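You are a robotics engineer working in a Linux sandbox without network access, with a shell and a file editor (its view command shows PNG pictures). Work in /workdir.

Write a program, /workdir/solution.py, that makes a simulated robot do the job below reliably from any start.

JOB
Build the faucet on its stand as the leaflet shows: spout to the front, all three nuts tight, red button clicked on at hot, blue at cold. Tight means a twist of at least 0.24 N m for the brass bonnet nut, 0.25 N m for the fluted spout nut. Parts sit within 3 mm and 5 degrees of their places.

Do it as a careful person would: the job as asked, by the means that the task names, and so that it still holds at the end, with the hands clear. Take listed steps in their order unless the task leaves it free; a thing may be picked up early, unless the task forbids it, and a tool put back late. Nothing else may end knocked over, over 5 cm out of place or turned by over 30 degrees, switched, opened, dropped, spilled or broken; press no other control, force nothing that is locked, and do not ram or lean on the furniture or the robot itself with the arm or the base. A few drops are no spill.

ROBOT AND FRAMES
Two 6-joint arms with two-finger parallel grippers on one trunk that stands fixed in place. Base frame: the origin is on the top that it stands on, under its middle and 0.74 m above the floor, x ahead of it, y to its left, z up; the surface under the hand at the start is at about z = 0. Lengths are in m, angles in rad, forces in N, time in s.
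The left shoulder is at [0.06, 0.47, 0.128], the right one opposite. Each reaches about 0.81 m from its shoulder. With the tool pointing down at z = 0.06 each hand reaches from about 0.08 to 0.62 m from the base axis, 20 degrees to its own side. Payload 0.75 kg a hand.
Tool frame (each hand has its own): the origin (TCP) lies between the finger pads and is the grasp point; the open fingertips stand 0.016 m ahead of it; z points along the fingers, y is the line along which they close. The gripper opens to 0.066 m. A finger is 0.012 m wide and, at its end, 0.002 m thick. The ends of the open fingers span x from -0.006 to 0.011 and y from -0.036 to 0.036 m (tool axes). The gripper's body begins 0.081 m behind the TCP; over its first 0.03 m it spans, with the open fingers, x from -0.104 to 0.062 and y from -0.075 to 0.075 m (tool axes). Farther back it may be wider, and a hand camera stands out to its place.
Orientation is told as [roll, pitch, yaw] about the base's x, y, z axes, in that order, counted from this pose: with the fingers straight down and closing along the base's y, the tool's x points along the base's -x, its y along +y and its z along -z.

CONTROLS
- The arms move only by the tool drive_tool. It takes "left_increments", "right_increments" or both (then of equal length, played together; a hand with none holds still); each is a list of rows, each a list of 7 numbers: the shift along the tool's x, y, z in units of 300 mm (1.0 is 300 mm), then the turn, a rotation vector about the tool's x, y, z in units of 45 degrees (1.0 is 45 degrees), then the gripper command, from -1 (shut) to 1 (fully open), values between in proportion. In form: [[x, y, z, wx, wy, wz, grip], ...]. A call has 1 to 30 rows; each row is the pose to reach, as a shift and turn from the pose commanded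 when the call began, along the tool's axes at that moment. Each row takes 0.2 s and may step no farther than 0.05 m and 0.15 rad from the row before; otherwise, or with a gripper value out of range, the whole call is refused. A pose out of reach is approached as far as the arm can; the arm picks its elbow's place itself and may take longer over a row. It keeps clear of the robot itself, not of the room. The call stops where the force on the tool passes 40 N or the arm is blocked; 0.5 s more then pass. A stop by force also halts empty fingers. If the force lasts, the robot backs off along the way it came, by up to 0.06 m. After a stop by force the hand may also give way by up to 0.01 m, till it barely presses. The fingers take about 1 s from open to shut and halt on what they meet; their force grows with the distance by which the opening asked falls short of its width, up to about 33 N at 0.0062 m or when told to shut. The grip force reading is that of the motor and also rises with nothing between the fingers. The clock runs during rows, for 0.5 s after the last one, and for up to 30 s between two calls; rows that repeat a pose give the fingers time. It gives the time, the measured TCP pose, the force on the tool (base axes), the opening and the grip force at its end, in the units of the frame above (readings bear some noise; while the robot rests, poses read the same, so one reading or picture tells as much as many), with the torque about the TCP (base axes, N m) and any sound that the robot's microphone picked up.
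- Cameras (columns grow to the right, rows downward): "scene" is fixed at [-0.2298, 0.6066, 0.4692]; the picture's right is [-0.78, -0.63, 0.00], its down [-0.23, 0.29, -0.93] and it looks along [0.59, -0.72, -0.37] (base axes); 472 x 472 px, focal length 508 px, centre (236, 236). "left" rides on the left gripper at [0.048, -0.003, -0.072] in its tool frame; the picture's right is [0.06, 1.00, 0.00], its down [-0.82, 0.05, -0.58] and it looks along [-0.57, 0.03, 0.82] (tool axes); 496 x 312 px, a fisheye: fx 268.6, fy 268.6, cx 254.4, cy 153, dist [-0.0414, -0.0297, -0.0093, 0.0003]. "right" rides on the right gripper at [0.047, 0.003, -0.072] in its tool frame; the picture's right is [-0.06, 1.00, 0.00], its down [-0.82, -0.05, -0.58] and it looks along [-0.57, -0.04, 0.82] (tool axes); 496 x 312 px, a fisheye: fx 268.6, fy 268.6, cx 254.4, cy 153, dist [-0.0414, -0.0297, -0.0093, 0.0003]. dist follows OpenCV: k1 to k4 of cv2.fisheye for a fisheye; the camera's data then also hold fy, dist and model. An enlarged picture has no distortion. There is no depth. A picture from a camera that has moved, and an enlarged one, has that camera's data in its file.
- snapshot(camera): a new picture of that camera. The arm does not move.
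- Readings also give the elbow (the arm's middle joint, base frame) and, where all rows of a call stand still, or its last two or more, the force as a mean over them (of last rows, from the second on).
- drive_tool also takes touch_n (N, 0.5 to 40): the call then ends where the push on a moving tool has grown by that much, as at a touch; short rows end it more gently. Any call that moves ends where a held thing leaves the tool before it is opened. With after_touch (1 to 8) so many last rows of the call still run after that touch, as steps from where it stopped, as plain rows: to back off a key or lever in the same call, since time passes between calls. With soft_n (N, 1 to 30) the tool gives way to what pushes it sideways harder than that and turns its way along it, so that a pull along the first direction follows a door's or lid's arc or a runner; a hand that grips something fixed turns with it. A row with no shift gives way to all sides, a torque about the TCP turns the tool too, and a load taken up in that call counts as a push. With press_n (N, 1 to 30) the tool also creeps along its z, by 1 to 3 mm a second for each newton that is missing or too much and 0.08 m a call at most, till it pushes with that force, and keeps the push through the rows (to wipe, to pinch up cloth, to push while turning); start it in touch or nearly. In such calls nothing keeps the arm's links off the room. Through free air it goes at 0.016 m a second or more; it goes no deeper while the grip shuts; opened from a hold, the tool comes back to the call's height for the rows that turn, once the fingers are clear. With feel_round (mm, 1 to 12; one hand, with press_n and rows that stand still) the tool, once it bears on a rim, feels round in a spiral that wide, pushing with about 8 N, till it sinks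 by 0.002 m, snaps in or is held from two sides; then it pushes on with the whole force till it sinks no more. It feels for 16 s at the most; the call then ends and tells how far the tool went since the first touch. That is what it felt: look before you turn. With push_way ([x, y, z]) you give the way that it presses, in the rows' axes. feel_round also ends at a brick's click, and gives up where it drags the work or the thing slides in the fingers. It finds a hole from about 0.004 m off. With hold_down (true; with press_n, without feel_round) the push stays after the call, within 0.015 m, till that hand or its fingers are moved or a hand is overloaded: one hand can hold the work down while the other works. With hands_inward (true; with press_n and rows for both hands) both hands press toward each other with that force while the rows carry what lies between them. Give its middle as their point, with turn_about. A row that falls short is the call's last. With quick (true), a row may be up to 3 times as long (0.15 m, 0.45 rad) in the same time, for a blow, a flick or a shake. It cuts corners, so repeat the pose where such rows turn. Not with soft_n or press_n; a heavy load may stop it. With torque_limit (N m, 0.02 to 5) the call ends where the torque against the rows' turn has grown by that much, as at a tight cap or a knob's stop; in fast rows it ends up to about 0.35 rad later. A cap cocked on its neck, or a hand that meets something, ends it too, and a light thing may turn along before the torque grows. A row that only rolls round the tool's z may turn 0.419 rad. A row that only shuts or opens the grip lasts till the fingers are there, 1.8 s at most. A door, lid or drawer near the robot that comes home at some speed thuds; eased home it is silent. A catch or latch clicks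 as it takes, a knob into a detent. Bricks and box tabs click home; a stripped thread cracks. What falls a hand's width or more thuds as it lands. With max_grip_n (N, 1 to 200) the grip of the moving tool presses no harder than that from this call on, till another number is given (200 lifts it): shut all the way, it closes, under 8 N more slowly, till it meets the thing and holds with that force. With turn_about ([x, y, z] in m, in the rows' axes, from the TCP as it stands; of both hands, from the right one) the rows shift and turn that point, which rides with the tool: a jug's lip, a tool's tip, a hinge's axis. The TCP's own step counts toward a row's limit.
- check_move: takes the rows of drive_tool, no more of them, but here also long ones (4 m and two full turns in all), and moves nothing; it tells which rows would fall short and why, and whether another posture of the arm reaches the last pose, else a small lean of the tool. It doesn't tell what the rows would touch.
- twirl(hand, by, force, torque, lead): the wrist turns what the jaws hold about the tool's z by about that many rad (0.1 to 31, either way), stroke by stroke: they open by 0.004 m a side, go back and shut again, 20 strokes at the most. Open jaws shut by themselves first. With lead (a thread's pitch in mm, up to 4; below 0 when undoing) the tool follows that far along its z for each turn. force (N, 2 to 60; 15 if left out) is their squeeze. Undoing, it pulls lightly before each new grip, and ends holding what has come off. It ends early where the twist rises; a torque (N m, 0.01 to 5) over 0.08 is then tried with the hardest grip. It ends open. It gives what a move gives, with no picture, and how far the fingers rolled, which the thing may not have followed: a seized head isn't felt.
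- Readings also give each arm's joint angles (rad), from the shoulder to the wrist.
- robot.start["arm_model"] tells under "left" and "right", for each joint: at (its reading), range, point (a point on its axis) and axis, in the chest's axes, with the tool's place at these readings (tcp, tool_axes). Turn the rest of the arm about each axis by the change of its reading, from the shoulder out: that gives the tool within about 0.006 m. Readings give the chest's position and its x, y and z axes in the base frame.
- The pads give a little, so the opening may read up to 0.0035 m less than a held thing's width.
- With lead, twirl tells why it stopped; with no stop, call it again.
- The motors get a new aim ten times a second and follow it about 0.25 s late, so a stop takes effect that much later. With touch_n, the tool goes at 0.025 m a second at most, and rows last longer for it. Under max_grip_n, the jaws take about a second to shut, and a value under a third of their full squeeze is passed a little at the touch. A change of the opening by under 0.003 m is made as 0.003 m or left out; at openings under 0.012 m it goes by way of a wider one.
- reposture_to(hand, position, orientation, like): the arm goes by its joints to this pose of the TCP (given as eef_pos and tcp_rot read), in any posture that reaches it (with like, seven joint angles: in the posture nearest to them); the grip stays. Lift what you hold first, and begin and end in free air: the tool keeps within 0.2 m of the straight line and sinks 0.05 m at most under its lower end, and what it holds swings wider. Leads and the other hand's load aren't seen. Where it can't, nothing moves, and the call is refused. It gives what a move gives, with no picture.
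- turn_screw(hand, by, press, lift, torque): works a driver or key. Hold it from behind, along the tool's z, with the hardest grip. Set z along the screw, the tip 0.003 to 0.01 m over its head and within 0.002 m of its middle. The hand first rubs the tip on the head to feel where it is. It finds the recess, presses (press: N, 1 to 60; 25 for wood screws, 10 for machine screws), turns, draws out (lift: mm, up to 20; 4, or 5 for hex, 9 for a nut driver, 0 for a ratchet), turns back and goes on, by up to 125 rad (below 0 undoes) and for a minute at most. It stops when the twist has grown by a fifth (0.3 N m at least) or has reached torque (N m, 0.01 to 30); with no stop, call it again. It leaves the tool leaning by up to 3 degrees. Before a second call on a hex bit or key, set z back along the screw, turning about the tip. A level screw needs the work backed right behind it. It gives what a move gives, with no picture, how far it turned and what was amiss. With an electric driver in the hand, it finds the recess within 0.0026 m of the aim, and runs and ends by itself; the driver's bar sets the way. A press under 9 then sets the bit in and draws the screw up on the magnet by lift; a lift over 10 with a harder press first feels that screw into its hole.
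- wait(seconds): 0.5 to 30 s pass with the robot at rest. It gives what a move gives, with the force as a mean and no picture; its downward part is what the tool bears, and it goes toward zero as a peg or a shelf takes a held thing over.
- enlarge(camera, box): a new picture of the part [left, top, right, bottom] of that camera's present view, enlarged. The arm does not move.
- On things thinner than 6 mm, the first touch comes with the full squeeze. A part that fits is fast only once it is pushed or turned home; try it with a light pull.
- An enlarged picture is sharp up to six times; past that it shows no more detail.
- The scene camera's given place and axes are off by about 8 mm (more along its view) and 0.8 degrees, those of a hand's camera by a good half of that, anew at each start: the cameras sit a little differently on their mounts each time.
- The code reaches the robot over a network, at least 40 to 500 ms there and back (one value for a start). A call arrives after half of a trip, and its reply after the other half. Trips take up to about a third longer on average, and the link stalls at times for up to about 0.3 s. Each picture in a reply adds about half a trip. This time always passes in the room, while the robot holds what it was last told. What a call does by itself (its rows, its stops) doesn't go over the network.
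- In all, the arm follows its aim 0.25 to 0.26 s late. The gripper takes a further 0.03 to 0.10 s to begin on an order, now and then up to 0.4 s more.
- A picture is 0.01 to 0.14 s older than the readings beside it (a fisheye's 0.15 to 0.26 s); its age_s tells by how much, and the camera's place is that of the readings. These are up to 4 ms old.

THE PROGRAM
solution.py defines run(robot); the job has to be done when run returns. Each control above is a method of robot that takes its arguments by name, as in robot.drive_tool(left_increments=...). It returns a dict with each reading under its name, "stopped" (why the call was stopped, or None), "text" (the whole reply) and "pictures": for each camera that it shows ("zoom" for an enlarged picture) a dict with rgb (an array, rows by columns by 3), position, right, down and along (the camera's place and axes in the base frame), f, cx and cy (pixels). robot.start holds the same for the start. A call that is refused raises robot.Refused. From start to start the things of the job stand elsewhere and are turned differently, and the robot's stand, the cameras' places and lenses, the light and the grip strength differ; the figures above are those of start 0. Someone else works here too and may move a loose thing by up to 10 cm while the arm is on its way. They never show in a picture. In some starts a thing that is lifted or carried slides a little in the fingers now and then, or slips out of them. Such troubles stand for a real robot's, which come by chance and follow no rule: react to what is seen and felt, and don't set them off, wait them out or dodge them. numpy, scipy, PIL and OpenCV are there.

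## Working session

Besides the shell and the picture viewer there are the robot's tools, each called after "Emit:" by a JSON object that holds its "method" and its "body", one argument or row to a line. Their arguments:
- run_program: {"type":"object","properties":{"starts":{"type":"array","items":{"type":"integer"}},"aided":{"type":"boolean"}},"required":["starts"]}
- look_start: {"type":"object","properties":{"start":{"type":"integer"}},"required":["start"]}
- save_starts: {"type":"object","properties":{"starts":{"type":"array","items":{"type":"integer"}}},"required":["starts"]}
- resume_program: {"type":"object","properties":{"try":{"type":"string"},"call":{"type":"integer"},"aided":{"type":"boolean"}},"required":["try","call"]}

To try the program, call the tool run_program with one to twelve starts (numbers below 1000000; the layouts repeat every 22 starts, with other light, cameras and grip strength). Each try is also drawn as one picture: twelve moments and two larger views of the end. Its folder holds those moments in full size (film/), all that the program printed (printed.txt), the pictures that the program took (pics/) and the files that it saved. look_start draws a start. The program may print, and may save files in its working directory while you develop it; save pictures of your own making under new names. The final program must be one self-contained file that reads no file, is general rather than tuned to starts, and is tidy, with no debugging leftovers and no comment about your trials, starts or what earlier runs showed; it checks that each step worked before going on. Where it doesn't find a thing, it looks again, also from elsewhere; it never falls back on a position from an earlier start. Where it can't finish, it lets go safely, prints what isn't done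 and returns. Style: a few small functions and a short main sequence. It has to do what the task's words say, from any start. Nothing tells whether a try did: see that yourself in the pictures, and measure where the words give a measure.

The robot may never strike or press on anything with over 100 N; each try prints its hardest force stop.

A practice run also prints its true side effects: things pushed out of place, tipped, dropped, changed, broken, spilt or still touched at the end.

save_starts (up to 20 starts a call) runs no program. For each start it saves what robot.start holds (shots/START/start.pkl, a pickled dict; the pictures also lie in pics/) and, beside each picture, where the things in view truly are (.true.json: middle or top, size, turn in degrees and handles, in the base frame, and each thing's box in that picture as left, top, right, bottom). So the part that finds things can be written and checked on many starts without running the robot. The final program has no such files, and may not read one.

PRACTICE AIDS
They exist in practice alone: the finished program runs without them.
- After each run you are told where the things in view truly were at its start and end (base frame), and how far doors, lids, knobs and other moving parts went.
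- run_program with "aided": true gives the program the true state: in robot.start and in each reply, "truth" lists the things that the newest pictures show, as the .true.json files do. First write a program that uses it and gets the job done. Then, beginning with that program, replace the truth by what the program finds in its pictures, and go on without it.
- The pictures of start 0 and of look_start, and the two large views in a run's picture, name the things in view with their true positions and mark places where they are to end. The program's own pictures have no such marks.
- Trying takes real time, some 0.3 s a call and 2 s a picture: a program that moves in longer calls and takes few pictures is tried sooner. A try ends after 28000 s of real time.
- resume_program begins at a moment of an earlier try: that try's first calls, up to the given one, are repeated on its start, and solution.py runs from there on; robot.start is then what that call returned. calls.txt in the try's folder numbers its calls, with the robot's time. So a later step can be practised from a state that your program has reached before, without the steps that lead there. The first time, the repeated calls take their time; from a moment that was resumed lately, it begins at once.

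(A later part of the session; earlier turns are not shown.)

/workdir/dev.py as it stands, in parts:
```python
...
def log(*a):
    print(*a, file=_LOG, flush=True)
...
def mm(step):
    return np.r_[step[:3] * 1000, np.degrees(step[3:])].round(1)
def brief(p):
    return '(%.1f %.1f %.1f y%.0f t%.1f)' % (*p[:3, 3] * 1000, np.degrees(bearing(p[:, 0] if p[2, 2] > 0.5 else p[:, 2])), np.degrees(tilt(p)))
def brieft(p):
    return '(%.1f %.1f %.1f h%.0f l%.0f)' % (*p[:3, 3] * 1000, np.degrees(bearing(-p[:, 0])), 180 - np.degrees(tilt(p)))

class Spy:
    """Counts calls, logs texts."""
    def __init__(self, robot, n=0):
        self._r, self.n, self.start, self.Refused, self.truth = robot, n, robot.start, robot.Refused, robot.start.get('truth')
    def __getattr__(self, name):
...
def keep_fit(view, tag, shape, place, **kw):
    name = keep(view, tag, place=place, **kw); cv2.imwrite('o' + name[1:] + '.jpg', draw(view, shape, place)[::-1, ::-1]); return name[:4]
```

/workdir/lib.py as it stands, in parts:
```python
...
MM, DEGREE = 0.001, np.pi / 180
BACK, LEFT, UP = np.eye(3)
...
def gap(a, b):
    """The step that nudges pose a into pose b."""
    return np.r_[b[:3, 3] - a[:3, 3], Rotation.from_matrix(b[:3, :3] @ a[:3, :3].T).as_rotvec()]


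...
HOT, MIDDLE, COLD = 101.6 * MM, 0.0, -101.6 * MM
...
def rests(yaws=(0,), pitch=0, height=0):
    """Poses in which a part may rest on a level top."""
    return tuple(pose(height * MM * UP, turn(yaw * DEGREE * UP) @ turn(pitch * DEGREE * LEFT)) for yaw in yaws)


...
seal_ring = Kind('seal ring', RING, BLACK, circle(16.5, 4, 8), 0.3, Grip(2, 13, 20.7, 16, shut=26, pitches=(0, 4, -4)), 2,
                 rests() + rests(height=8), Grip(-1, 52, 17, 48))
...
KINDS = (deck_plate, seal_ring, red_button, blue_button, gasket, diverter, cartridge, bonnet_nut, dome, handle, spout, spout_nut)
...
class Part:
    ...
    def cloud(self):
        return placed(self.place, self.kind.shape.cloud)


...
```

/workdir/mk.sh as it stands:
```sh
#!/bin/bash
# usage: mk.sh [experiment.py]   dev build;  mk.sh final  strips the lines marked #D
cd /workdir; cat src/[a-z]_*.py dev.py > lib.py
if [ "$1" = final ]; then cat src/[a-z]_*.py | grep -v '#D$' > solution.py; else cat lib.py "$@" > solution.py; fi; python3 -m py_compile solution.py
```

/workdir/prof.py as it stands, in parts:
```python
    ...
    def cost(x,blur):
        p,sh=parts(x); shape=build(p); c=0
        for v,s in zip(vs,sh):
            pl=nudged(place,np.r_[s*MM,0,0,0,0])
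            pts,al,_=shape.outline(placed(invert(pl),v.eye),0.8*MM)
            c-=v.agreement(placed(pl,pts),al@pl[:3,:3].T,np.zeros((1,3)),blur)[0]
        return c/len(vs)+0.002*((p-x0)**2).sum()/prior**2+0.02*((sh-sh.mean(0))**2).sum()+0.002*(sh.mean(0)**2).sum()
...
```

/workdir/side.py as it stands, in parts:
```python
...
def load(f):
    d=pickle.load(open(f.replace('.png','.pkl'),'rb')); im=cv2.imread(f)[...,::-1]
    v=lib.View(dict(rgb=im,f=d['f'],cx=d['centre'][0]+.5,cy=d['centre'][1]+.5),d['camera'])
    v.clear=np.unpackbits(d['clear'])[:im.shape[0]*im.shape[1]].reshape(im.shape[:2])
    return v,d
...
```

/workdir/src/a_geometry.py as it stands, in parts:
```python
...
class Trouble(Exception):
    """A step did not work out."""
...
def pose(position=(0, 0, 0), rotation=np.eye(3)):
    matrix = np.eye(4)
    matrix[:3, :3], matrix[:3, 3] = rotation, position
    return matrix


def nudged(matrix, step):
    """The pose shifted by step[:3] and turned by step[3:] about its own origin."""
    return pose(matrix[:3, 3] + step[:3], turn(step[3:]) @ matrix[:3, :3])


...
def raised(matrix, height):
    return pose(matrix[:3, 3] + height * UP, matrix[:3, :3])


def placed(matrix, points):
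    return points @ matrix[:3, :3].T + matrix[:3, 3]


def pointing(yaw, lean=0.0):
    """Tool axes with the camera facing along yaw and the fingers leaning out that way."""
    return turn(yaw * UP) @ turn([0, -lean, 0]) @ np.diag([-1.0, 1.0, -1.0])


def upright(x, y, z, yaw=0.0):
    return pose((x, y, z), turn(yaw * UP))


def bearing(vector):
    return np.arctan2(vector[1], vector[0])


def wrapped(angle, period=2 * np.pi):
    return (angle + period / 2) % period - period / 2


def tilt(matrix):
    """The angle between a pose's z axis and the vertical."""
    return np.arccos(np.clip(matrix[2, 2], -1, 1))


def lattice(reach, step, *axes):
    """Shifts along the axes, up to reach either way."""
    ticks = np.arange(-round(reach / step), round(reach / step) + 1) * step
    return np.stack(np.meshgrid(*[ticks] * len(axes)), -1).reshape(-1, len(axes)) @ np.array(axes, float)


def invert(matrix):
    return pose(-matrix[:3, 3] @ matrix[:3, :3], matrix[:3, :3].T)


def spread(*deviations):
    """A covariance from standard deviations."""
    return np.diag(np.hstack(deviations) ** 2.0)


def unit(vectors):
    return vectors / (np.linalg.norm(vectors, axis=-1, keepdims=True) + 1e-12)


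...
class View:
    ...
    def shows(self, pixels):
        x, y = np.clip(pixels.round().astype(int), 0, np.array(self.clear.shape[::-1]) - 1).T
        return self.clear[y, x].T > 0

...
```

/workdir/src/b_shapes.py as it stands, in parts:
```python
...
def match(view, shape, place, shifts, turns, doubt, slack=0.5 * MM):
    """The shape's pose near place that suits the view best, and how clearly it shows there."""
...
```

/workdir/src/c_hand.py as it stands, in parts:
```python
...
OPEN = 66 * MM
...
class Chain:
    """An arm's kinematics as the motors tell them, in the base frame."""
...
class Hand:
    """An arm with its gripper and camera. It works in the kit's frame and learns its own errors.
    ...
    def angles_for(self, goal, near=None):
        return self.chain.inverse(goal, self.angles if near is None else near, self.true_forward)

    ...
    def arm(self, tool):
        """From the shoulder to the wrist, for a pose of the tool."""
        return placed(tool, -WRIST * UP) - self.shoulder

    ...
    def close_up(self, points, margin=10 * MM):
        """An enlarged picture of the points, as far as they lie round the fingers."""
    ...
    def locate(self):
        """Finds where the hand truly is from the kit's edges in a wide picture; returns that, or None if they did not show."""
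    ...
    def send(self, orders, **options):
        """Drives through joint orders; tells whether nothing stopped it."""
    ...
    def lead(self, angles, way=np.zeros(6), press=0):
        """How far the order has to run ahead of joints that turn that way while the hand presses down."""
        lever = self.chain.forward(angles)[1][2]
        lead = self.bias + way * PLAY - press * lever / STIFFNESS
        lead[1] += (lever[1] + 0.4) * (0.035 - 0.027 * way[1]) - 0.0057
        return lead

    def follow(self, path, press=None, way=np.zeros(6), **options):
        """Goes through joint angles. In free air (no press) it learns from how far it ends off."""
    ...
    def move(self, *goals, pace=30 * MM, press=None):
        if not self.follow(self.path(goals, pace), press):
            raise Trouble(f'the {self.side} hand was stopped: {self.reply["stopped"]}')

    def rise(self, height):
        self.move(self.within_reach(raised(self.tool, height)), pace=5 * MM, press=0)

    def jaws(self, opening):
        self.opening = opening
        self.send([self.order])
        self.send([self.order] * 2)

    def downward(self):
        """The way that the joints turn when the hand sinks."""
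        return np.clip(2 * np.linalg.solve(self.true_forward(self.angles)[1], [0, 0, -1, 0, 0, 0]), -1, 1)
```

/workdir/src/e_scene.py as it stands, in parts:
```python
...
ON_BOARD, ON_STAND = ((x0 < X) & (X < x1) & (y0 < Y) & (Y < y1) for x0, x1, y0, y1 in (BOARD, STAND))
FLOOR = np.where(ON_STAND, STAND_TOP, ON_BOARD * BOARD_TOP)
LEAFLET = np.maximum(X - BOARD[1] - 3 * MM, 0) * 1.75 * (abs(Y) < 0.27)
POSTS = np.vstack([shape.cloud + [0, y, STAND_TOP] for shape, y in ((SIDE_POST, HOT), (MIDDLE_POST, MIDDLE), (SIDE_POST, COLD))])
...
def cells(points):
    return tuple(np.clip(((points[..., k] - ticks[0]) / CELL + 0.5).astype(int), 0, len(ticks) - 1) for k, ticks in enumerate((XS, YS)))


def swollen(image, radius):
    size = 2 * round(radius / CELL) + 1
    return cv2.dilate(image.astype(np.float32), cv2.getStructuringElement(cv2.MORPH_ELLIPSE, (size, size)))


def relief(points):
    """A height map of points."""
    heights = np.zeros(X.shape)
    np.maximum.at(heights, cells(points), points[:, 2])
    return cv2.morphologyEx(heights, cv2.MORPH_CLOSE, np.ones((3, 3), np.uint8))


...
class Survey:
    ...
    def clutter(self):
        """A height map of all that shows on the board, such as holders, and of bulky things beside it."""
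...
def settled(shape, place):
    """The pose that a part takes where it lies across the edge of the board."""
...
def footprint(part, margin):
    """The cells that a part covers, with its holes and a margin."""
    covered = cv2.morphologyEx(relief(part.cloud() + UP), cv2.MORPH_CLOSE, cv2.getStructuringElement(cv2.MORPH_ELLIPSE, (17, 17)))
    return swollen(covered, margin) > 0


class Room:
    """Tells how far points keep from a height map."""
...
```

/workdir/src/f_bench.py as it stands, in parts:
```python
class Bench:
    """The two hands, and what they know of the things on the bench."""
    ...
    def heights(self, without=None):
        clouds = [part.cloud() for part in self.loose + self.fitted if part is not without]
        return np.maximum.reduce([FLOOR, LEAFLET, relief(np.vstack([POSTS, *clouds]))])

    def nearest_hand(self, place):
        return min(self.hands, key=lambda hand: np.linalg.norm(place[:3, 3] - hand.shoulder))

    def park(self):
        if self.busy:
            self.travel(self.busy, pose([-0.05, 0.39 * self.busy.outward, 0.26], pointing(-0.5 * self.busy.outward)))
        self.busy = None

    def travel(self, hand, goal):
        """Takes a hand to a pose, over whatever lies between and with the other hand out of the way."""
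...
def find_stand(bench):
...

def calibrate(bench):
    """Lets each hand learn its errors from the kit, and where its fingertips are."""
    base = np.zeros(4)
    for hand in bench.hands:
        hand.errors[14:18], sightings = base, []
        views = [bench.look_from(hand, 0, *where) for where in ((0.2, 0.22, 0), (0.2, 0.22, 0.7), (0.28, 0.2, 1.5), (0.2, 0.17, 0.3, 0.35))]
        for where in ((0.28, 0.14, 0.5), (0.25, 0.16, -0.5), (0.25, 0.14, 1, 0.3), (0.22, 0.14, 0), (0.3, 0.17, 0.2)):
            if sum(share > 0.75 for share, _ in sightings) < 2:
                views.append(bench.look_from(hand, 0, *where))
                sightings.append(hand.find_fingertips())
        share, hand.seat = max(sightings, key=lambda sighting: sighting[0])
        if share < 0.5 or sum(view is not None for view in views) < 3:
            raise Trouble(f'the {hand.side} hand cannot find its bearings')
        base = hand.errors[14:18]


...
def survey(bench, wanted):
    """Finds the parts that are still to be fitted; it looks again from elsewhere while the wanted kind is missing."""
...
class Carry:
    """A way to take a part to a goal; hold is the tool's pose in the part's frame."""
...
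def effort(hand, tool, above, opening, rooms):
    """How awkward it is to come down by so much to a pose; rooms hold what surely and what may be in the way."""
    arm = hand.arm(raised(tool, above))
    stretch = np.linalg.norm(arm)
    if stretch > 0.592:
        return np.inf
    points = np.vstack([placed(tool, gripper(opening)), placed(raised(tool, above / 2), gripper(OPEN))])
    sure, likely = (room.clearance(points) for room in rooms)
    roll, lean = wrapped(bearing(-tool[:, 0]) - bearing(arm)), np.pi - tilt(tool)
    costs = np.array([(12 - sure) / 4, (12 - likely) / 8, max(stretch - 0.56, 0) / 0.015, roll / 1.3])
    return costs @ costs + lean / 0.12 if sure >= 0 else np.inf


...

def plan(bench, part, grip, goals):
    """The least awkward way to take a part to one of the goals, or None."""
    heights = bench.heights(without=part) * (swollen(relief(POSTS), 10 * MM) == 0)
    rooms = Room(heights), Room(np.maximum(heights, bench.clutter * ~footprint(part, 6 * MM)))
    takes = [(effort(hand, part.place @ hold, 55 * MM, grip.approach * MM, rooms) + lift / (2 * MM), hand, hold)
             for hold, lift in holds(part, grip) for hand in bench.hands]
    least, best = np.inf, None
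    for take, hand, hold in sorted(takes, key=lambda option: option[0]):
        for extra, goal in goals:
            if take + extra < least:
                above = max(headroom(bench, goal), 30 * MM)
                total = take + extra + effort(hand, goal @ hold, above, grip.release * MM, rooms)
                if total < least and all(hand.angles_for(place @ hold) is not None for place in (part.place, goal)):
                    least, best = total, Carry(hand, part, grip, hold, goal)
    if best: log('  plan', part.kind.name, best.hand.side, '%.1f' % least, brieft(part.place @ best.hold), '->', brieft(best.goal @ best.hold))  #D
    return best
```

```bash
cd /workdir && python3 - <<'P'
def sub(f, a, b, n=1):
    s=open(f).read(); assert s.count(a)>=1, (f,a); open(f,'w').write(s.replace(a,b) if n==0 else s.replace(a,b,n))
f='src/f_bench.py'
sub(f,"def plan(bench, part, grip, goals):","def plan(bench, part, grip, goals, above):")
sub(f,'''"""The least awkward way to take a part to one of the goals, or None."""''','''"""The least awkward way to bring a part down by so much to one of the goals (each with a cost), or None."""''')
sub(f,"""                above = max(headroom(bench, goal), 30 * MM)
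""","")
sub('src/e_scene.py',"LEAFLET = ","KERBS = cv2.dilate(FLOOR, np.ones((3, 3), np.uint8))\nLEAFLET = ")
P
cat >> src/f_bench.py <<'E'


def free_places(bench, part, seat):
    """Where a part can be laid down for a new grip or for the other hand, each place with a cost."""
    taken = (np.maximum(bench.heights(), bench.clutter) > FLOOR) | ON_STAND
    barred = (swollen(taken, 22 * MM) > 0) | (swollen(FLOOR, 12 * MM) + swollen(-FLOOR, 12 * MM) > 0)
    hands, places = {bench.nearest_hand(part.place), bench.nearest_hand(seat)}, []
    for x, y, _ in lattice(0.3, 0.01, BACK, LEFT):
        cell = cells(np.array([x, y]))
        if -0.18 < x < 0.15 and not barred[cell]:
            for rest in rests(range(0, 360, 30), part.kind.droop, part.kind.droop / 3):
                goal = upright(x, y, FLOOR[cell]) @ rest
                if not barred[cells(placed(goal, part.kind.shape.cloud[::15]))].any():
                    stretch = max(np.linalg.norm(hand.arm(pose(goal[:3, 3] + 0.07 * UP, pointing(0)))) for hand in hands)
                    places.append((max(stretch - 0.55, 0) / 0.003 + np.linalg.norm(gap(goal, seat)[:2]) / 0.03, goal))
    return sorted(places, key=lambda place: place[0])[:120]
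E
cat > src/g_skills.py <<'E'


# ---------------------------------------------------------------- taking and laying down

def sight(hand, shape, place, shifts, turns, doubt, tag=None):
    """A part's pose from a close look round where it is expected, and how clearly it shows."""
    view = hand.close_up(placed(place, shape.cloud))
    found, clarity = match(view, shape, place, shifts, turns, doubt)
    log('  ', tag, keep_fit(view, tag, shape, found), brief(found), 'moved', mm(gap(place, found)), 'c %.2f' % clarity, truth(hand.robot, tag, found))  #D
    return found, clarity


def swings(shape, place, reach):
    """The turns about the vertical that move a part's far end by up to reach."""
    return np.zeros((1, 3)) if shape.round and tilt(place) < 1 else lattice(reach / shape.size, MM / shape.size, UP)


def pick_up(bench, carry):
    hand, part, grip, shape = carry.hand, carry.part, carry.grip, carry.part.kind.shape
    hand.opening, tool = OPEN, part.place @ carry.hold
    above = min(part.cloud()[:, 2].max() - tool[2, 3] + 28 * MM, 55 * MM)
    bench.travel(hand, raised(tool, above))
    hand.locate()
    slope = 0.04 if part.kind.droop or tilt(part.place) > 0.05 else 0.002
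    part.place, clarity = sight(hand, shape, part.place, lattice(6 * MM, 0.5 * MM, BACK, LEFT), swings(shape, part.place, 6 * MM),
                                spread(2 * MM, 2 * MM, slope * 0.015, slope, slope, 0.03), 'pre ' + part.kind.name)
    if clarity < 0.6 * part.kind.clarity:
        raise Trouble(f'the {part.kind.name} is not where it was')
    tool = part.place @ carry.hold
    hand.jaws(grip.approach * MM)
    hand.move(raised(tool, above - 6 * MM), pace=3 * MM)
    hand.move(tool, pace=4 * MM)
    miss = gap(tool, hand.tool)  #D
    if hand.tool[2, 3] > tool[2, 3] + 3 * MM:
        raise Trouble(f'something keeps the fingers from the {part.kind.name}')
    hand.jaws(grip.shut * MM)
    log('   grasp miss', mm(miss), 'shut', mm(gap(tool, hand.tool))[:3], 'w %.1f' % (hand.width / MM), 'f', hand.reply[hand.side + '_grasp_force'])  #D
    if abs(hand.width - grip.width * MM) > 3 * MM:
        raise Trouble(f'the fingers missed the {part.kind.name}')
    hand.load = Part(part.kind, invert(hand.tool) @ part.place)
    hand.load.place[1, 3] = invert(carry.hold)[1, 3]
    bench.loose.remove(part)
    hand.rise(40 * MM)


def check_hold(hand, grip):
    """Makes sure that the part is still in the fingers, and sees how it sits there."""
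    kind, place = hand.load.kind, hand.tool @ hand.load.place
    if abs(hand.width - grip.width * MM) > 3 * MM:
        raise Trouble(f'the {kind.name} slipped from the fingers')
    if grip is not seal_ring.carry:
        across = unit(np.cross(hand.tool[:3, 1], UP))
        place, _ = sight(hand, kind.shape, place, lattice(3 * MM, 0.3 * MM, across), swings(kind.shape, place, 6 * MM),
                         spread(MM, MM, 0.5 * MM, 0.01, 0.01, 0.02), 'held ' + kind.name)
        hand.load.place = invert(hand.tool) @ place


def let_go(hand, opening):
    """Opens the fingers and draws them up; returns the part."""
    part, hand.load = Part(hand.load.kind, hand.tool @ hand.load.place), None
    hand.follow([hand.angles], 0)
    hand.jaws(opening)
    hand.rise(20 * MM)
    return part


def lay_down(bench, carry):
    hand = carry.hand
    tool = carry.goal @ invert(hand.load.place)
    bench.travel(hand, raised(tool, 25 * MM))
    if abs(hand.width - carry.grip.width * MM) > 3 * MM:
        raise Trouble(f'the {carry.part.kind.name} slipped from the fingers')
    sink(hand, tool, 0, carry.goal[2, 3] - 3 * MM)
    part = let_go(hand, carry.grip.release * MM)
    log('   laid', brief(part.place))  #D
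    part.place = pose([*part.place[:2, 3], carry.goal[2, 3]], carry.goal[:3, :3])
    bench.loose.append(part)
    return part


# ---------------------------------------------------------------- fitting by touch

def sink(hand, aim, most, lowest):
    """Lowers the held part along the vertical through aim until a push of most newtons moves it no farther."""
    push, snaps, step = 0, hand.snaps, 3 * MM
    trace = []  #D
    while push <= most and hand.foot > lowest and hand.force[2] < 34 and hand.snaps == snaps:
        height = hand.tool[2, 3]
        angles = hand.path([pose([*aim[:2, 3], height - step], aim[:3, :3])], 1)[-1]
        order = angles + hand.lead(angles, hand.downward(), push)
        if not hand.send([(hand.order + order) / 2, order]):
            hand.check_stop()
            break
        sunk = height - hand.tool[2, 3]
        trace.append('%.1f/%.0f' % (hand.foot / MM, hand.force[2]))  #D
        push = max(0, push + 4 * (sunk < step / 2) - 2 * (sunk > 1.5 * step))
    log('   sink', most, ' '.join(trace if len(trace) < 9 else trace[:3] + ['..'] + trace[-5:]), brief(hand.tool @ hand.load.place), hand.force[:2])  #D


def wiggle(hand, aim, radius):
    """Presses lightly and feels round in a circle, with a slight twist."""
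    centre = pose([*aim[:2, 3], hand.tool[2, 3] - MM], aim[:3, :3])
    steps = [size * radius * np.array([np.cos(angle), np.sin(angle), 0, 0, 0, 10 * np.sin(2 * angle)])
             for angle, size in zip(np.arange(12) * np.pi / 4, [0.5, *[1] * 9, 0.5, 0])]
    if not hand.follow(hand.path([nudged(centre, step) for step in steps], 1), 5, hand.downward()):
        hand.check_stop()
    log('   wiggle %.1f' % (radius / MM), brief(hand.tool @ hand.load.place))  #D


def lower(hand, aim, stop, push):
    """Brings the held part down its post until its foot is at stop, feeling for the way where it is held up."""
    sink(hand, aim, 0, stop - 2 * MM)
    level, tries = hand.foot, 0
    while hand.foot > stop + (1 if tries < 2 else 3) * MM:
        if tries == 4:
            raise Trouble(f'the {hand.load.kind.name} does not go on')
        tries += 1
        wiggle(hand, aim, (0.2 + tries) * MM)
        sink(hand, aim, push, stop - 3 * MM)
        if hand.foot < level - 4 * MM:
            level, tries = hand.foot, 1


def screw_stroke(hand, part, grip, heading):
    """Turns the held nut clockwise by two thirds of a turn; tells whether it got tight on the way."""
    turned, lag = 0, 0
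    while turned < 240 and lag < 0.032:
        angles = np.arange(1, 4) * min(20, 240 - turned) / 3 if lag < 0.014 else np.array([3, 6])
        goals = [upright(*part.place[:2, 3], 0, heading - (turned + angle) * DEGREE) @ grip.tool(0, 0) for angle in angles]
        path = hand.path([pose([*goal[:2, 3], hand.tool[2, 3] - 0.2 * MM], goal[:3, :3]) for goal in goals], 1)
        if not hand.follow(path, 3):
            raise Trouble(f'the {part.kind.name} jams')
        turned, lag = turned + angles[-1], path[-1][5] - hand.angles[5]
        if lag > 0.02: log('    turned %.0f lag %.0f Mz %.2f' % (turned, lag * 1000, hand.reply[hand.side + '_moment'][2]))  #D
    log('   stroke', brieft(hand.tool), 'w %.1f' % (hand.width / MM), hand.force)  #D
    return lag >= 0.032


def tighten(bench, part, seat):
    """Screws a nut down, stroke by stroke, until the wrist lags by the twist of a tight nut (about 0.45 N m)."""
    hand, grip = bench.nearest_hand(part.place), part.kind.grip
    first = bearing(hand.arm(part.place)) + 120 * DEGREE
    heading = first + wrapped(bearing(part.place[:, 0]) - first, 60 * DEGREE)
    tool = upright(*part.place[:3, 3], heading) @ grip.tool(0, 0)
    lowest, hand.opening = tool[2, 3] - part.place[2, 3] + seat, grip.release * MM
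    bench.travel(hand, pose([*tool[:2, 3], 0.15 + 0.012 * part.kind.shape.round], tool[:3, :3]))
    hand.locate()
    for _ in range(10):
        hand.move(tool, pace=5 * MM)
        hand.jaws(0)
        if not -3 * MM < hand.width - grip.width * MM < 7 * MM:
            raise Trouble(f'the fingers missed the {part.kind.name}')
        tight = screw_stroke(hand, part, grip, heading)
        tool[2, 3] = max(hand.tool[2, 3], lowest)
        hand.follow([hand.angles], 0)
        hand.jaws(grip.release * MM)
        if tight:
            part.place = upright(*part.place[:2, 3], seat, bearing(-hand.tool[:, 0]))
            return hand.rise(20 * MM)
        hand.move(pose(tool[:3, 3], pointing(heading - 120 * DEGREE)))
    raise Trouble(f'the {part.kind.name} does not get tight')
E
cat > src/h_steps.py <<'E'


# ---------------------------------------------------------------- the leaflet's steps

@dataclass(frozen=True)
class Step:
    """A part goes on the post at y: its foot is brought down to stop with a push (N), and ends at seat (mm)."""
    kind: Kind
    y: float
    stop: float
    seat: float
    push: float = 0
    yaws: tuple = tuple(range(0, 360, 15))
    screws: bool = False

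    def place(self, height, yaw=0):
        return upright(0, self.y, height * MM, yaw * DEGREE)


STEPS = (Step(deck_plate, MIDDLE, 42.5, 42.5, 4, (0, 180)),
         *(Step(cartridge, y, 52, 52, 32) for y in (COLD, HOT)),
         *(Step(gasket, y, 78.6, 78.6, 24) for y in (HOT, COLD)),
         *(Step(bonnet_nut, y, 70, 63, screws=True) for y in (COLD, HOT)),
         Step(diverter, MIDDLE, 95.2, 92),
         Step(seal_ring, MIDDLE, 117.2, 56),
         Step(spout, MIDDLE, 60, 60, 4, (182,)),
         Step(seal_ring, MIDDLE, 117.2, 102),
         Step(spout_nut, MIDDLE, 112.3, 106, screws=True),
         *(Step(dome, y, 56, 56, 4) for y in (COLD, HOT)),
         *(Step(handle, y, 94, 94, 8, (0, 90, 180, 270)) for y in (HOT, COLD)),
         Step(red_button, HOT, 114, 114, 32),
         Step(blue_button, COLD, 114, 114, 32))


def headroom(bench, step):
    """How far above its stop a part has to come in over the post."""
    return bench.heights()[np.hypot(X, Y - step.y) < 15 * MM].max() + 8 * MM - step.stop * MM


def fetch(bench, step):
    """Takes up a part for the step, by way of a free place where one grip or one hand will not do."""
    if not any(part.kind is step.kind for part in bench.loose):
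        survey(bench, step.kind)
    kind, seat = step.kind, step.place(step.seat)
    part = min((part for part in bench.loose if part.kind is kind), key=lambda part: np.linalg.norm(gap(part.place, seat)[:2]))
    goals = [(0, step.place(step.stop, yaw)) for yaw in step.yaws]
    pegged = kind is seal_ring and part.place[2, 3] > FLOOR[cells(part.place[:3, 3])] + 4 * MM
    askew = not kind.droop and 0.05 < tilt(part.place) < 1
    carry = None if pegged or askew else plan(bench, part, kind.grip, goals, headroom(bench, step))
    if carry is None:
        relay = plan(bench, part, kind.carry or kind.grip, free_places(bench, part, seat), 30 * MM)
        if relay:
            pick_up(bench, relay)
            carry = plan(bench, lay_down(bench, relay), kind.grip, goals, headroom(bench, step))
    if carry is None:
        raise Trouble(f'the {kind.name} cannot be reached')
    pick_up(bench, carry)
    return carry


def put_on(bench, carry, step):
    hand, hover, snaps = carry.hand, raised(carry.goal, headroom(bench, step)), carry.hand.snaps
    bench.travel(hand, hover @ invert(hand.load.place))
    hand.locate()
    check_hold(hand, carry.grip)
    aim = hover @ invert(hand.load.place)
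    hand.move(raised(aim, -4 * MM), pace=2 * MM)
    log('   over', mm(gap(raised(aim, -4 * MM), hand.tool)))  #D
    lower(hand, aim, step.stop * MM, step.push)
    if step.push > 10 and hand.snaps == snaps:
        sink(hand, aim, step.push, (step.stop - 3) * MM)
    yaw = bearing(let_go(hand, carry.grip.release * MM).place[:, 0])
    return Part(step.kind, step.place(step.stop if step.screws else step.seat, yaw / DEGREE))


def inspect(bench, part):
    """Where a fitted part is seen to sit on its post, and how clearly."""
    hand, shape = bench.nearest_hand(part.place), part.kind.shape
    heading = bearing(hand.arm(part.place))
    hand.opening = OPEN
    bench.travel(hand, upright(*part.place[:2, 3], 0.17, heading) @ pose([-0.04, 0, 0], pointing(0)))
    hand.locate()
    return sight(hand, shape, part.place, lattice(12 * MM, 0.5 * MM, UP), swings(shape, part.place, 0.12 * shape.size),
                 spread(0.7 * MM, 0.7 * MM, MM, 0.01, 0.01, 0.02), 'set ' + part.kind.name)


def do_step(bench, step):
    part = put_on(bench, fetch(bench, step), step)
    bench.fitted.append(part)
    if step.screws:
        tighten(bench, part, step.seat * MM)
    inspect(bench, part)


def run(robot):
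    robot = Spy(robot)  #D
    bench = Bench(robot)
    find_stand(bench)
    calibrate(bench)
    for step in STEPS:
        checkpoint(bench, step)  #D
        do_step(bench, step)
    bench.park()
E
python3 - <<'P'
def sub(f, a, b, n=1):
    s=open(f).read(); assert s.count(a)>=1, (f,a); open(f,'w').write(s.replace(a,b) if n==0 else s.replace(a,b,n))
f='/workdir/src/c_hand.py'
sub(f,"""    def rise(self, height):""","""    def check_stop(self):
        \"\"\"A stop by force is no trouble while pressing; any other is.\"\"\"
        if 'force' not in self.reply['stopped']:
            raise Trouble(f'the {self.side} hand was stopped: {self.reply["stopped"]}')

    def rise(self, height):""")
f='/workdir/src/h_steps.py'
sub(f,"""    calibrate(bench)
""","""    calibrate(bench)
    survey(bench, deck_plate)
""")
P
cat >> dev.py <<'E'

_NAMES = {'deck plate': 'plate', 'seal ring': 'seal ring', 'red button': 'red', 'blue button': 'blue', 'spout': 'swing', 'spout nut': 'spout nut', 'bonnet nut': 'bonnet'}
def truth(robot, tag, place):
    """The true pose of the nearest such thing, relative to place."""
    if not getattr(robot, 'truth', None): return ''
    name = tag.split(' ', 1)[1]
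    things = robot.truth['things'] if isinstance(robot.truth, dict) else robot.truth
    for t in things:
        if 'plate' in t['name'] and robot.x0 is None: robot.x0 = 0.289 if t['centre'][0] < 0.46 else 0.389
    if robot.x0 is None: return ''
    c = [t for t in things if _NAMES.get(name, name) in t['name']]
    if not c: return 'TRUE none'
    k = next(k for k in KINDS if k.name == name)
    mid = placed(place, (k.shape.cloud.min(0) + k.shape.cloud.max(0)) / 2)
    t = min(c, key=lambda t: np.linalg.norm(np.array(t['centre']) - [robot.x0, -0.08, 0] - mid))
    return 'TRUE d%s z%.0f y%.0f t%.0f' % (((np.array(t['centre']) - [robot.x0, -0.08, 0] - mid) * 1000).round(1), t['foot_top_z'][0] * 1000, t['yaw'] + 90, t['tilt'])

def checkpoint(bench, step):
    i = next(i for i, s in enumerate(STEPS) if s is step); robot = bench.hands[0].robot
    log('== STEP %d %s y=%.0f call %d t=%.0f' % (i, step.kind.name, step.y * 1000, robot.n, max(h.reply['time'] for h in bench.hands)))
    parts = lambda ps: [(p.kind.name, p.place) for p in ps]
    hands = [{k: ({a: b for a, b in v.items() if a != 'pictures'} if k == 'reply' else v) for k, v in h.__dict__.items() if k not in ('robot', 'chain')} for h in bench.hands]
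    pickle.dump(dict(hands=hands, chains=[h.chain.__dict__ for h in bench.hands], loose=parts(bench.loose), fitted=parts(bench.fitted), clutter=bench.clutter.astype(np.float16), busy=bench.busy and bench.busy.side, n=robot.n, x0=robot.x0), open('cp%02d.pkl' % i, 'wb'))

def restore(robot, path):
    d = pickle.load(open(path, 'rb')); robot = Spy(robot, d['n']); robot.x0 = d['x0']
    bench = Bench.__new__(Bench); hands = []
    for hd, cd in zip(d['hands'], d['chains']):
        h = Hand.__new__(Hand); h.__dict__.update(hd); h.robot = robot; h.chain = Chain.__new__(Chain); h.chain.__dict__.update(cd); hands.append(h)
    kinds = {k.name: k for k in KINDS}
    bench.hands, bench.clutter = tuple(hands), d['clutter'].astype(float)
    bench.loose, bench.fitted = ([Part(kinds[n], p) for n, p in d[key]] for key in ('loose', 'fitted'))
    bench.busy = next((h for h in hands if h.side == d['busy']), None)
    return bench
E
sed -i "s/self._r, self.n, self.start, self.Refused, self.truth = robot, n, robot.start, robot.Refused, robot.start.get('truth')/self._r, self.n, self.start, self.Refused, self.truth, self.x0 = robot, n, robot.start, robot.Refused, robot.start.get('truth'), None/" dev.py
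./mk.sh && python3 - <<'P'
import json
print(sorted({t['name'] for f in ('left','right','scene') for t in json.load(open('/workdir/shots/0/pics/000_%s.true.json'%f))['things']}))
P
```

```text
['brass bonnet nut', 'chrome deck plate', 'chrome dome', 'cross handle', 'fiber gasket', 'red index button', 'spout seal ring', 'spray diverter', 'swing spout', 'valve cartridge']
```

```bash
cd /workdir && cat > t4.py <<'E'
import sys, json, glob, pickle, time
import lib
from lib import *
NAME={'plate':deck_plate,'seal ring':seal_ring,'red':red_button,'blue':blue_button,'gasket':gasket,'diverter':diverter,'cartridge':cartridge,'bonnet':bonnet_nut,'dome':dome,'handle':handle,'swing':spout,'spout nut':spout_nut}
HOME={deck_plate:[(120,0,12)],seal_ring:[(150,-246,20),(150,-316,20)],red_button:[(92,266,12)],blue_button:[(92,200,12)],gasket:[(-44,252,20.4),(-44,-252,20.4)],diverter:[(96,-250,12)],cartridge:[(-44,196,12),(-44,-196,12)],bonnet_nut:[(-38,326,12),(-38,-316,12)],dome:[(26,208,12),(26,-208,12)],handle:[(40,298,12),(40,-298,12)],spout:[(149,172,13)],spout_nut:[(110,-180,12)]}
class R: pass
for s in map(int,sys.argv[1:]):
    r=R(); r.start=pickle.load(open('shots/%d/start.pkl'%s,'rb'))
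    x0=0.289 if s in (0,1,3,6,8,10,12,13,15,17,18,19) else 0.389
    T={}
    for f in sorted(glob.glob('shots/%d/pics/*.true.json'%s)):
        for t in json.load(open(f))['things']: T[(t['name'],tuple(t['centre']))]=t
    b=Bench(r)
    for h in b.hands: h.kit=pose((x0,-0.08,0))
    for k,homes in HOME.items():
        ts=[t for t in T.values() if any(n in t['name'] and kk is k for n,kk in NAME.items())]
        for hm in homes:
            p=pose(np.array(hm)*MM)
            if k is spout: p=upright(.149,.172,.012)@rests((90,),3,1)[0]
            else:
                for t in ts:
                    c=np.array(t['centre'])-[x0,-.08,0]
                    if len(homes)==1 or (k is not seal_ring and c[1]*hm[1]>0):
                        p=upright(c[0],c[1],max(t['foot_top_z'][0],0),np.radians(t['yaw']+90))
                        if t['tilt']>80: p=upright(.150,-.286,.012)@rests((150,),90,6.5)[0]
                        elif t['tilt']>3: p=settled(k.shape,p); print('settled',brief(p),t['tilt'],t['foot_top_z'])
            b.loose.append(Part(k,p))
    out=[]
    lib.log=lambda *a: out.append(' '.join(map(str,a)))
    def pu(bench,c): bench.loose.remove(c.part)
    def ld(bench,c):
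        p=Part(c.part.kind,c.goal); bench.loose.append(p); return p
    lib.pick_up, lib.lay_down = pu, ld
    t0=time.time()
    for st in STEPS:
        try: c=fetch(b,st); b.fitted.append(Part(st.kind,raised(c.goal,(st.seat-st.stop)*MM)))
        except Trouble as e: out.append('  TROUBLE %s'%e)
    print(s,'%.1fs'%(time.time()-t0))
    for l in out:
        w=l.split()
        if len(sys.argv)<4 or 'TROUBLE' in l or float(l.split(' (')[0].split()[-1])>9: print(l)
E
python3 t4.py 0 2
```

```text
0 22.4s
  plan deck plate right 0.5 (120.0 1.9 29.5 h90 l0) -> (0.0 1.9 60.0 h90 l0)
  plan cartridge right 0.0 (-41.7 -193.7 56.5 h45 l0) -> (1.3 -100.3 96.5 h45 l0)
  plan cartridge left 0.0 (-42.0 193.4 56.5 h-60 l0) -> (0.9 100.0 96.5 h-60 l0)
  plan gasket left 0.0 (-42.0 250.4 34.0 h-60 l0) -> (0.9 100.0 92.6 h-60 l0)
  plan gasket right 0.0 (-41.4 -251.0 34.0 h30 l0) -> (1.3 -100.3 92.6 h45 l0)
  plan bonnet nut right 0.1 (-35.1 -315.0 34.0 h-0 l0) -> (1.3 -100.3 92.0 h45 l0)
  plan bonnet nut left 0.0 (-35.8 324.5 34.0 h-52 l0) -> (1.0 100.0 92.0 h-60 l0)
  plan diverter right 0.0 (96.6 -249.0 52.0 h30 l0) -> (0.9 1.6 135.2 h60 l0)
  TROUBLE the seal ring cannot be reached
  plan spout left 5.8 (149.0 225.1 43.6 h-90 l5) -> (-120.0 96.9 26.6 h-90 l3)
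  plan spout right 2.9 (-118.1 49.3 51.3 h-0 l11) -> (-0.1 1.9 108.5 h92 l0)
  TROUBLE the seal ring cannot be reached
  plan spout nut right 0.1 (111.8 -179.5 36.0 h15 l0) -> (0.9 1.6 136.3 h60 l0)
  plan dome right 0.0 (28.6 -207.0 38.0 h30 l0) -> (1.3 -100.3 82.0 h45 l0)
  plan dome left 0.0 (28.0 206.4 38.0 h-60 l0) -> (0.9 100.0 82.0 h-60 l0)
  plan handle left 0.1 (41.3 296.7 33.0 h-45 l0) -> (1.3 100.3 115.0 h-45 l0)
  plan handle right 0.1 (41.3 -296.7 33.0 h45 l0) -> (1.3 -100.3 115.0 h45 l0)
  plan red button left 0.0 (94.3 263.7 31.0 h-45 l0) -> (1.0 100.0 133.0 h-60 l0)
  plan blue button left 13.5 (90.6 202.4 32.6 h-60 l22) -> (-120.0 62.7 20.6 h-90 l22)
  plan blue button right 5.3 (-120.0 65.3 19.4 h90 l17) -> (3.8 -97.8 133.4 h45 l17)
2 22.7s
  plan deck plate right 7.1 (120.0 -1.7 31.0 h90 l17) -> (0.0 -1.7 61.5 h90 l17)
  plan cartridge right 0.0 (-41.4 -194.1 56.5 h30 l0) -> (1.3 -100.3 96.5 h45 l0)
  plan cartridge left 2.4 (-42.9 194.9 57.4 h-45 l8) -> (0.1 101.4 97.4 h-60 l8)
  plan gasket left 2.8 (-42.9 251.9 34.9 h-45 l8) -> (0.1 101.4 93.5 h-60 l8)
  plan gasket right 0.0 (-41.4 -251.0 34.0 h30 l0) -> (1.3 -100.3 92.6 h45 l0)
  plan bonnet nut right 0.0 (-35.1 -315.0 34.0 h-0 l0) -> (1.3 -100.3 92.0 h45 l0)
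  plan bonnet nut left 3.2 (-40.9 321.8 34.9 h-46 l8) -> (0.1 101.4 92.9 h-60 l8)
  plan diverter right 5.0 (190.5 -320.7 41.5 h25 l17) -> (-1.2 -1.2 136.7 h45 l17)
  TROUBLE the seal ring cannot be reached
  plan spout left 11.5 (149.0 228.5 44.0 h-90 l11) -> (-150.1 122.2 26.5 h-60 l19)
  plan spout right 2.9 (-123.8 78.6 51.7 h31 l12) -> (-0.0 1.1 109.0 h92 l4)
  TROUBLE the seal ring cannot be reached
  plan spout nut right 0.1 (111.8 -179.5 36.0 h15 l0) -> (1.3 1.3 136.3 h45 l0)
  plan dome right 0.0 (28.6 -207.0 38.0 h30 l0) -> (1.3 -100.3 82.0 h45 l0)
  plan dome left 3.4 (27.1 207.9 38.9 h-45 l8) -> (0.1 101.4 82.9 h-60 l8)
  plan handle left 3.8 (-111.8 217.0 21.9 h-0 l8) -> (0.1 101.5 115.9 h-45 l8)
  plan handle right 0.0 (47.8 -323.4 33.0 h18 l0) -> (1.3 -100.3 115.0 h45 l0)
  plan red button left 3.0 (93.2 264.9 31.9 h-30 l8) -> (0.1 101.4 133.9 h-60 l8)
  plan blue button left 13.5 (89.6 201.4 32.6 h-30 l22) -> (-130.0 62.7 20.6 h-90 l22)
  plan blue button right 5.6 (-130.0 65.3 19.4 h90 l17) -> (3.8 -97.8 133.4 h45 l17)
```

```bash
cd /workdir && python3 - <<'P'
def sub(f, a, b, n=1):
    s=open(f).read(); assert s.count(a)>=1, (f,a); open(f,'w').write(s.replace(a,b) if n==0 else s.replace(a,b,n))
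f='src/f_bench.py'
sub(f,"""    heights = bench.heights(without=part) * (swollen(relief(POSTS), 10 * MM) == 0)
    rooms = Room(heights), Room(np.maximum(heights, bench.clutter * ~footprint(part, 6 * MM)))
""","""    rooms = bench.rooms(part)
""")
sub(f,"effort(hand, goal @ hold, above, grip.release * MM, rooms)","effort(hand, raised(goal @ hold, 2 * MM), above, grip.release * MM, rooms)")
sub(f,"""    def nearest_hand(self, place):""",'''    def rooms(self, part):
        """What surely, and what may be in the way of the fingers that handle a part."""
        heights = self.heights(without=part) * (swollen(relief(POSTS), 10 * MM) == 0)
        return Room(heights), Room(np.maximum(heights, self.clutter * ~footprint(part, 6 * MM)))

    def nearest_hand(self, place):''')
sub(f,'''"""How awkward it is to come down by so much to a pose; rooms hold what surely and what may be in the way."""''','''"""How awkward it is for a hand to come down by so much to a pose; infinite where it cannot."""''')
s=open(f).read(); s=s[:s.index('def free_places')]
s+='''def free_places(bench, part, seat):
    """Where a part can be laid down, each place with what it costs to take it to its seat from there."""
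    taken = (np.maximum(bench.heights(), bench.clutter) > FLOOR) | ON_STAND
    barred = (swollen(taken, 22 * MM) > 0) | (swollen(FLOOR, 12 * MM) + swollen(-FLOOR, 12 * MM) > 0)
    kind, hand, rooms, places = part.kind, bench.nearest_hand(seat), bench.rooms(part), []
    for spot in lattice(0.3, 0.015, BACK, LEFT):
        if -0.18 < spot[0] < 0.15 and not barred[cells(spot)]:
            cost = None
            for rest in rests(range(0, 360, 30), kind.droop, kind.droop / 3):
                goal = raised(pose(spot), FLOOR[cells(spot)]) @ rest
                if not barred[cells(placed(goal, kind.shape.cloud[::15]))].any():
                    if cost is None or not kind.shape.round:
                        cost = min(effort(hand, goal @ kind.grip.tool(spin, 0), 55 * MM, kind.grip.approach * MM, rooms)
                                   for spin in kind.grip.spins[::3 if kind.shape.round else 1])
                    places.append((cost + np.linalg.norm(gap(goal, seat)[:2]) / 0.04, goal))
    return sorted(places, key=lambda place: place[0])[:600]
'''
open(f,'w').write(s)
P
./mk.sh; python3 t4.py 0 2 | grep -E '^[0-9]|ring|spout [lr]|blue|TROU'
```

```text
0 10.7s
  plan seal ring right 4.2 (150.0 -244.1 35.0 h90 l0) -> (106.9 -0.0 27.0 h-0 l0)
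  plan seal ring right 0.0 (106.0 1.6 30.0 h60 l0) -> (1.0 1.6 135.2 h60 l0)
  plan spout left 6.7 (149.0 225.1 43.6 h-90 l5) -> (-148.4 49.2 26.6 h-60 l3)
  plan spout right 2.2 (-123.0 9.0 51.3 h30 l11) -> (-0.1 1.9 108.5 h92 l0)
  plan seal ring right 3.7 (151.6 -316.9 35.0 h-30 l0) -> (106.9 -0.0 27.0 h-0 l0)
  plan seal ring right 0.0 (105.9 1.6 30.0 h60 l0) -> (0.9 1.6 135.2 h60 l0)
  TROUBLE the blue button cannot be reached
2 11.4s
  plan seal ring right 4.2 (150.0 -244.1 35.0 h90 l0) -> (-118.4 1.0 15.0 h30 l0)
  plan seal ring right 0.0 (-119.0 1.6 18.0 h60 l0) -> (1.3 1.3 135.2 h45 l0)
  plan spout left 11.7 (149.0 228.5 44.0 h-90 l11) -> (-150.1 52.2 26.5 h-60 l19)
  plan spout right 2.9 (-123.8 8.6 51.7 h31 l12) -> (-0.0 1.1 109.0 h92 l4)
  plan seal ring right 4.0 (151.6 -316.9 35.0 h-30 l0) -> (106.9 -75.0 27.0 h-0 l0)
  plan seal ring right 0.1 (106.8 -74.5 30.0 h15 l0) -> (1.3 1.3 135.2 h45 l0)
  TROUBLE the blue button cannot be reached
```

```bash
cd /workdir && python3 - <<'P'
def sub(f, a, b, n=1):
    s=open(f).read(); assert s.count(a)>=1, (f,a); open(f,'w').write(s.replace(a,b) if n==0 else s.replace(a,b,n))
f='src/f_bench.py'
sub(f,"[:600]","")
sub(f,"""            if take + extra < least:
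                total = take + extra + effort(hand, raised(goal @ hold, 2 * MM), above, grip.release * MM, rooms)
                if total < least and all(hand.angles_for(place @ hold) is not None for place in (part.place, goal)):
                    least, best = total, Carry(hand, part, grip, hold, goal)
""","""            if take + extra >= least:
                break
            total = take + extra + effort(hand, raised(goal @ hold, 2 * MM), above, grip.release * MM, rooms)
            if total < least and all(hand.angles_for(place @ hold) is not None for place in (part.place, goal)):
                least, best = total, Carry(hand, part, grip, hold, goal)
""")
P
./mk.sh; python3 t4.py 0 2 | grep -E '^[0-9]|blue|TROU';  (python3 t4.py 1 3 4 5 6 7 8 9 10 11 > v/p1.txt & python3 t4.py 12 13 14 15 16 17 18 19 20 21 > v/p2.txt; wait); cat v/p1.txt v/p2.txt | grep -v 'spout left 11'
```

```text
0 12.7s
  plan blue button left 6.9 (93.0 198.4 31.0 h-60 l0) -> (-135.0 133.1 19.0 h-90 l0)
  plan blue button right 0.0 (-134.5 136.8 19.0 h75 l0) -> (1.3 -100.3 133.0 h45 l0)
2 14.5s
  plan blue button left 7.9 (93.3 198.7 31.0 h-45 l0) -> (-148.2 119.5 19.0 h-15 l0)
  plan blue button right 0.0 (-149.5 121.8 19.0 h75 l0) -> (1.3 -100.3 133.0 h45 l0)
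settled (-104.0 321.0 2.1 y-155 t11.4) 12 [-0.004, 0.029]
1 14.8s
settled (-115.0 313.0 1.6 y-15 t8.5) 8 [-0.003, 0.026]
3 14.8s
settled (30.0 371.0 2.1 y83 t11.4) 13 [-0.006, 0.031]
4 17.3s
5 14.9s
6 13.4s
7 15.1s
8 13.0s
9 15.4s
settled (-103.0 278.0 2.1 y-170 t11.4) 12 [-0.004, 0.029]
10 18.8s
settled (32.0 365.0 2.1 y-92 t11.3) 13 [-0.004, 0.029]
11 18.9s
12 13.1s
settled (-100.0 249.0 2.1 y-176 t11.6) 13 [-0.005, 0.03]
13 15.3s
  TROUBLE the diverter cannot be reached
14 15.2s
settled (-101.0 251.0 2.1 y91 t11.3) 13 [-0.005, 0.029]
15 14.9s
16 14.8s
17 13.0s
18 13.0s
19 13.5s
20 17.2s
21 16.3s
```

Emit:
{"method": "run_program", "body": {
  "starts": [0,2],
  "aided": true
}}

```text
start 0: the program crashed; ended at 372 s after 249 calls; force stops 2, the hardest at 40 N; side effects: tf gasket1 is still touched; picture: runs/046_start0/film.png
truly, at the start (base frame, m): chrome deck plate middle [0.409, -0.08, 0.019], turned -90.0 degrees; valve cartridge middle [0.246, 0.115, 0.047], turned -90.0 degrees; fiber gasket middle [0.246, 0.172, 0.022], turned -90.0 degrees; chrome dome middle [0.316, 0.128, 0.031], turned -90.0 degrees; cross handle middle [0.329, 0.218, 0.022], turned -90.0 degrees; spout seal ring middle [0.44, -0.325, 0.022], turned -90.0 degrees; valve cartridge middle [0.246, -0.275, 0.047], turned -90.0 degrees; fiber gasket middle [0.246, -0.332, 0.022], turned -90.0 degrees; chrome dome middle [0.316, -0.288, 0.031], turned -90.0 degrees; cross handle middle [0.329, -0.378, 0.022], turned -90.0 degrees; spout seal ring middle [0.44, -0.395, 0.022], turned -90.0 degrees; swing spout middle [0.439, 0.169, 0.045], turned -180.0 degrees; spray diverter middle [0.384, -0.33, 0.03], turned -90.0 degrees; brass bonnet nut middle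 [0.252, 0.246, 0.023], turned -22.0 degrees; red index button middle [0.382, 0.185, 0.019], turned -90.0 degrees; brass bonnet nut middle [0.252, -0.395, 0.023], turned -90.0 degrees
truly, at the end (base frame, m): chrome deck plate middle [0.289, -0.079, 0.049], turned -90.0 degrees; valve cartridge middle [0.29, 0.021, 0.087], turned -90.0 degrees; fiber gasket middle [0.29, 0.021, 0.083], turned -84.0 degrees; chrome dome middle [0.316, 0.128, 0.031], turned -90.0 degrees; cross handle middle [0.329, 0.218, 0.022], turned -90.0 degrees; spout seal ring middle [0.44, -0.325, 0.022], turned -90.0 degrees; valve cartridge middle [0.289, -0.181, 0.092], turned -75.0 degrees; fiber gasket middle [0.246, -0.333, 0.024], turned -90.0 degrees; chrome dome middle [0.316, -0.288, 0.031], turned -90.0 degrees; cross handle middle [0.329, -0.378, 0.022], turned -90.0 degrees; spout seal ring middle [0.44, -0.395, 0.022], turned -90.0 degrees; swing spout middle [0.439, 0.169, 0.045], turned -180.0 degrees; spray diverter middle [0.384, -0.33, 0.03], turned -90.0 degrees; brass bonnet nut middle [0.252, 0.246, 0.023], turned -22.0 degrees; red index button middle [0.382, 0.185, 0.019], turned -90.0 degrees; brass bonnet nut middle [0.252, -0.395, 0.023], turned -90.0 degrees
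Traceback (most recent call last):
  File "solution.py", line 1347, in run
    do_step(bench, step)
    ~~~~~~~^^^^^^^^^^^^^
  File "solution.py", line 1332, in do_step
    part = put_on(bench, fetch(bench, step), step)
                         ~~~~~^^^^^^^^^^^^^
  File "solution.py", line 1301, in fetch
    pick_up(bench, carry)
    ~~~~~~~^^^^^^^^^^^^^^
  File "solution.py", line 1118, in pick_up
    raise Trouble(f'something keeps the fingers from the {part.kind.name}')
<run_path>.Trouble: something keeps the fingers from the gasket

start 2: the program crashed; ended at 236 s after 124 calls; force stops 0; side effects: none; picture: runs/046_start2/film.png
truly, at the start (base frame, m): chrome deck plate middle [0.509, -0.08, 0.019], turned -90.0 degrees; valve cartridge middle [0.346, 0.115, 0.047], turned -90.0 degrees; fiber gasket middle [0.346, 0.172, 0.022], turned -90.0 degrees; chrome dome middle [0.416, 0.128, 0.031], turned -90.0 degrees; cross handle middle [0.277, 0.137, 0.01], turned 45.0 degrees; spout seal ring middle [0.54, -0.325, 0.022], turned -90.0 degrees; valve cartridge middle [0.346, -0.275, 0.047], turned -90.0 degrees; fiber gasket middle [0.346, -0.332, 0.022], turned -90.0 degrees; chrome dome middle [0.416, -0.288, 0.031], turned -90.0 degrees; cross handle middle [0.435, -0.404, 0.022], turned 153.0 degrees; spout seal ring middle [0.54, -0.395, 0.022], turned -90.0 degrees; swing spout middle [0.539, 0.169, 0.045], turned -180.0 degrees; spray diverter middle [0.581, -0.4, 0.018], turned 70.0 degrees; brass bonnet nut middle [0.348, 0.242, 0.023], turned 44.0 degrees; red index button middle [0.482, 0.185, 0.019], turned -90.0 degrees; brass bonnet nut middle [0.352, -0.395, 0.023], turned -90.0 degrees
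truly, at the end (base frame, m): chrome deck plate middle [0.389, -0.08, 0.049], turned -90.0 degrees; valve cartridge middle [0.346, 0.115, 0.047], turned -90.0 degrees; fiber gasket middle [0.346, 0.172, 0.022], turned -90.0 degrees; chrome dome middle [0.416, 0.128, 0.031], turned -90.0 degrees; cross handle middle [0.277, 0.137, 0.01], turned 45.0 degrees; spout seal ring middle [0.54, -0.325, 0.022], turned -90.0 degrees; valve cartridge middle [0.346, -0.275, 0.047], turned -90.0 degrees; fiber gasket middle [0.346, -0.332, 0.022], turned -90.0 degrees; chrome dome middle [0.416, -0.288, 0.031], turned -90.0 degrees; cross handle middle [0.435, -0.404, 0.022], turned 153.0 degrees; spout seal ring middle [0.54, -0.395, 0.022], turned -90.0 degrees; swing spout middle [0.539, 0.169, 0.045], turned -180.0 degrees; spray diverter middle [0.581, -0.4, 0.018], turned 70.0 degrees; brass bonnet nut middle [0.348, 0.242, 0.023], turned 44.0 degrees; red index button middle [0.482, 0.185, 0.019], turned -90.0 degrees; brass bonnet nut middle [0.352, -0.395, 0.023], turned -90.0 degrees
Traceback (most recent call last):
  File "solution.py", line 1347, in run
    do_step(bench, step)
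    ~~~~~~~^^^^^^^^^^^^^
  File "solution.py", line 1332, in do_step
    part = put_on(bench, fetch(bench, step), step)
                         ~~~~~^^^^^^^^^^^^^
  File "solution.py", line 1301, in fetch
    pick_up(bench, carry)
    ~~~~~~~^^^^^^^^^^^^^^
  File "solution.py", line 1118, in pick_up
    raise Trouble(f'something keeps the fingers from the {part.kind.name}')
<run_path>.Trouble: something keeps the fingers from the cartridge
```

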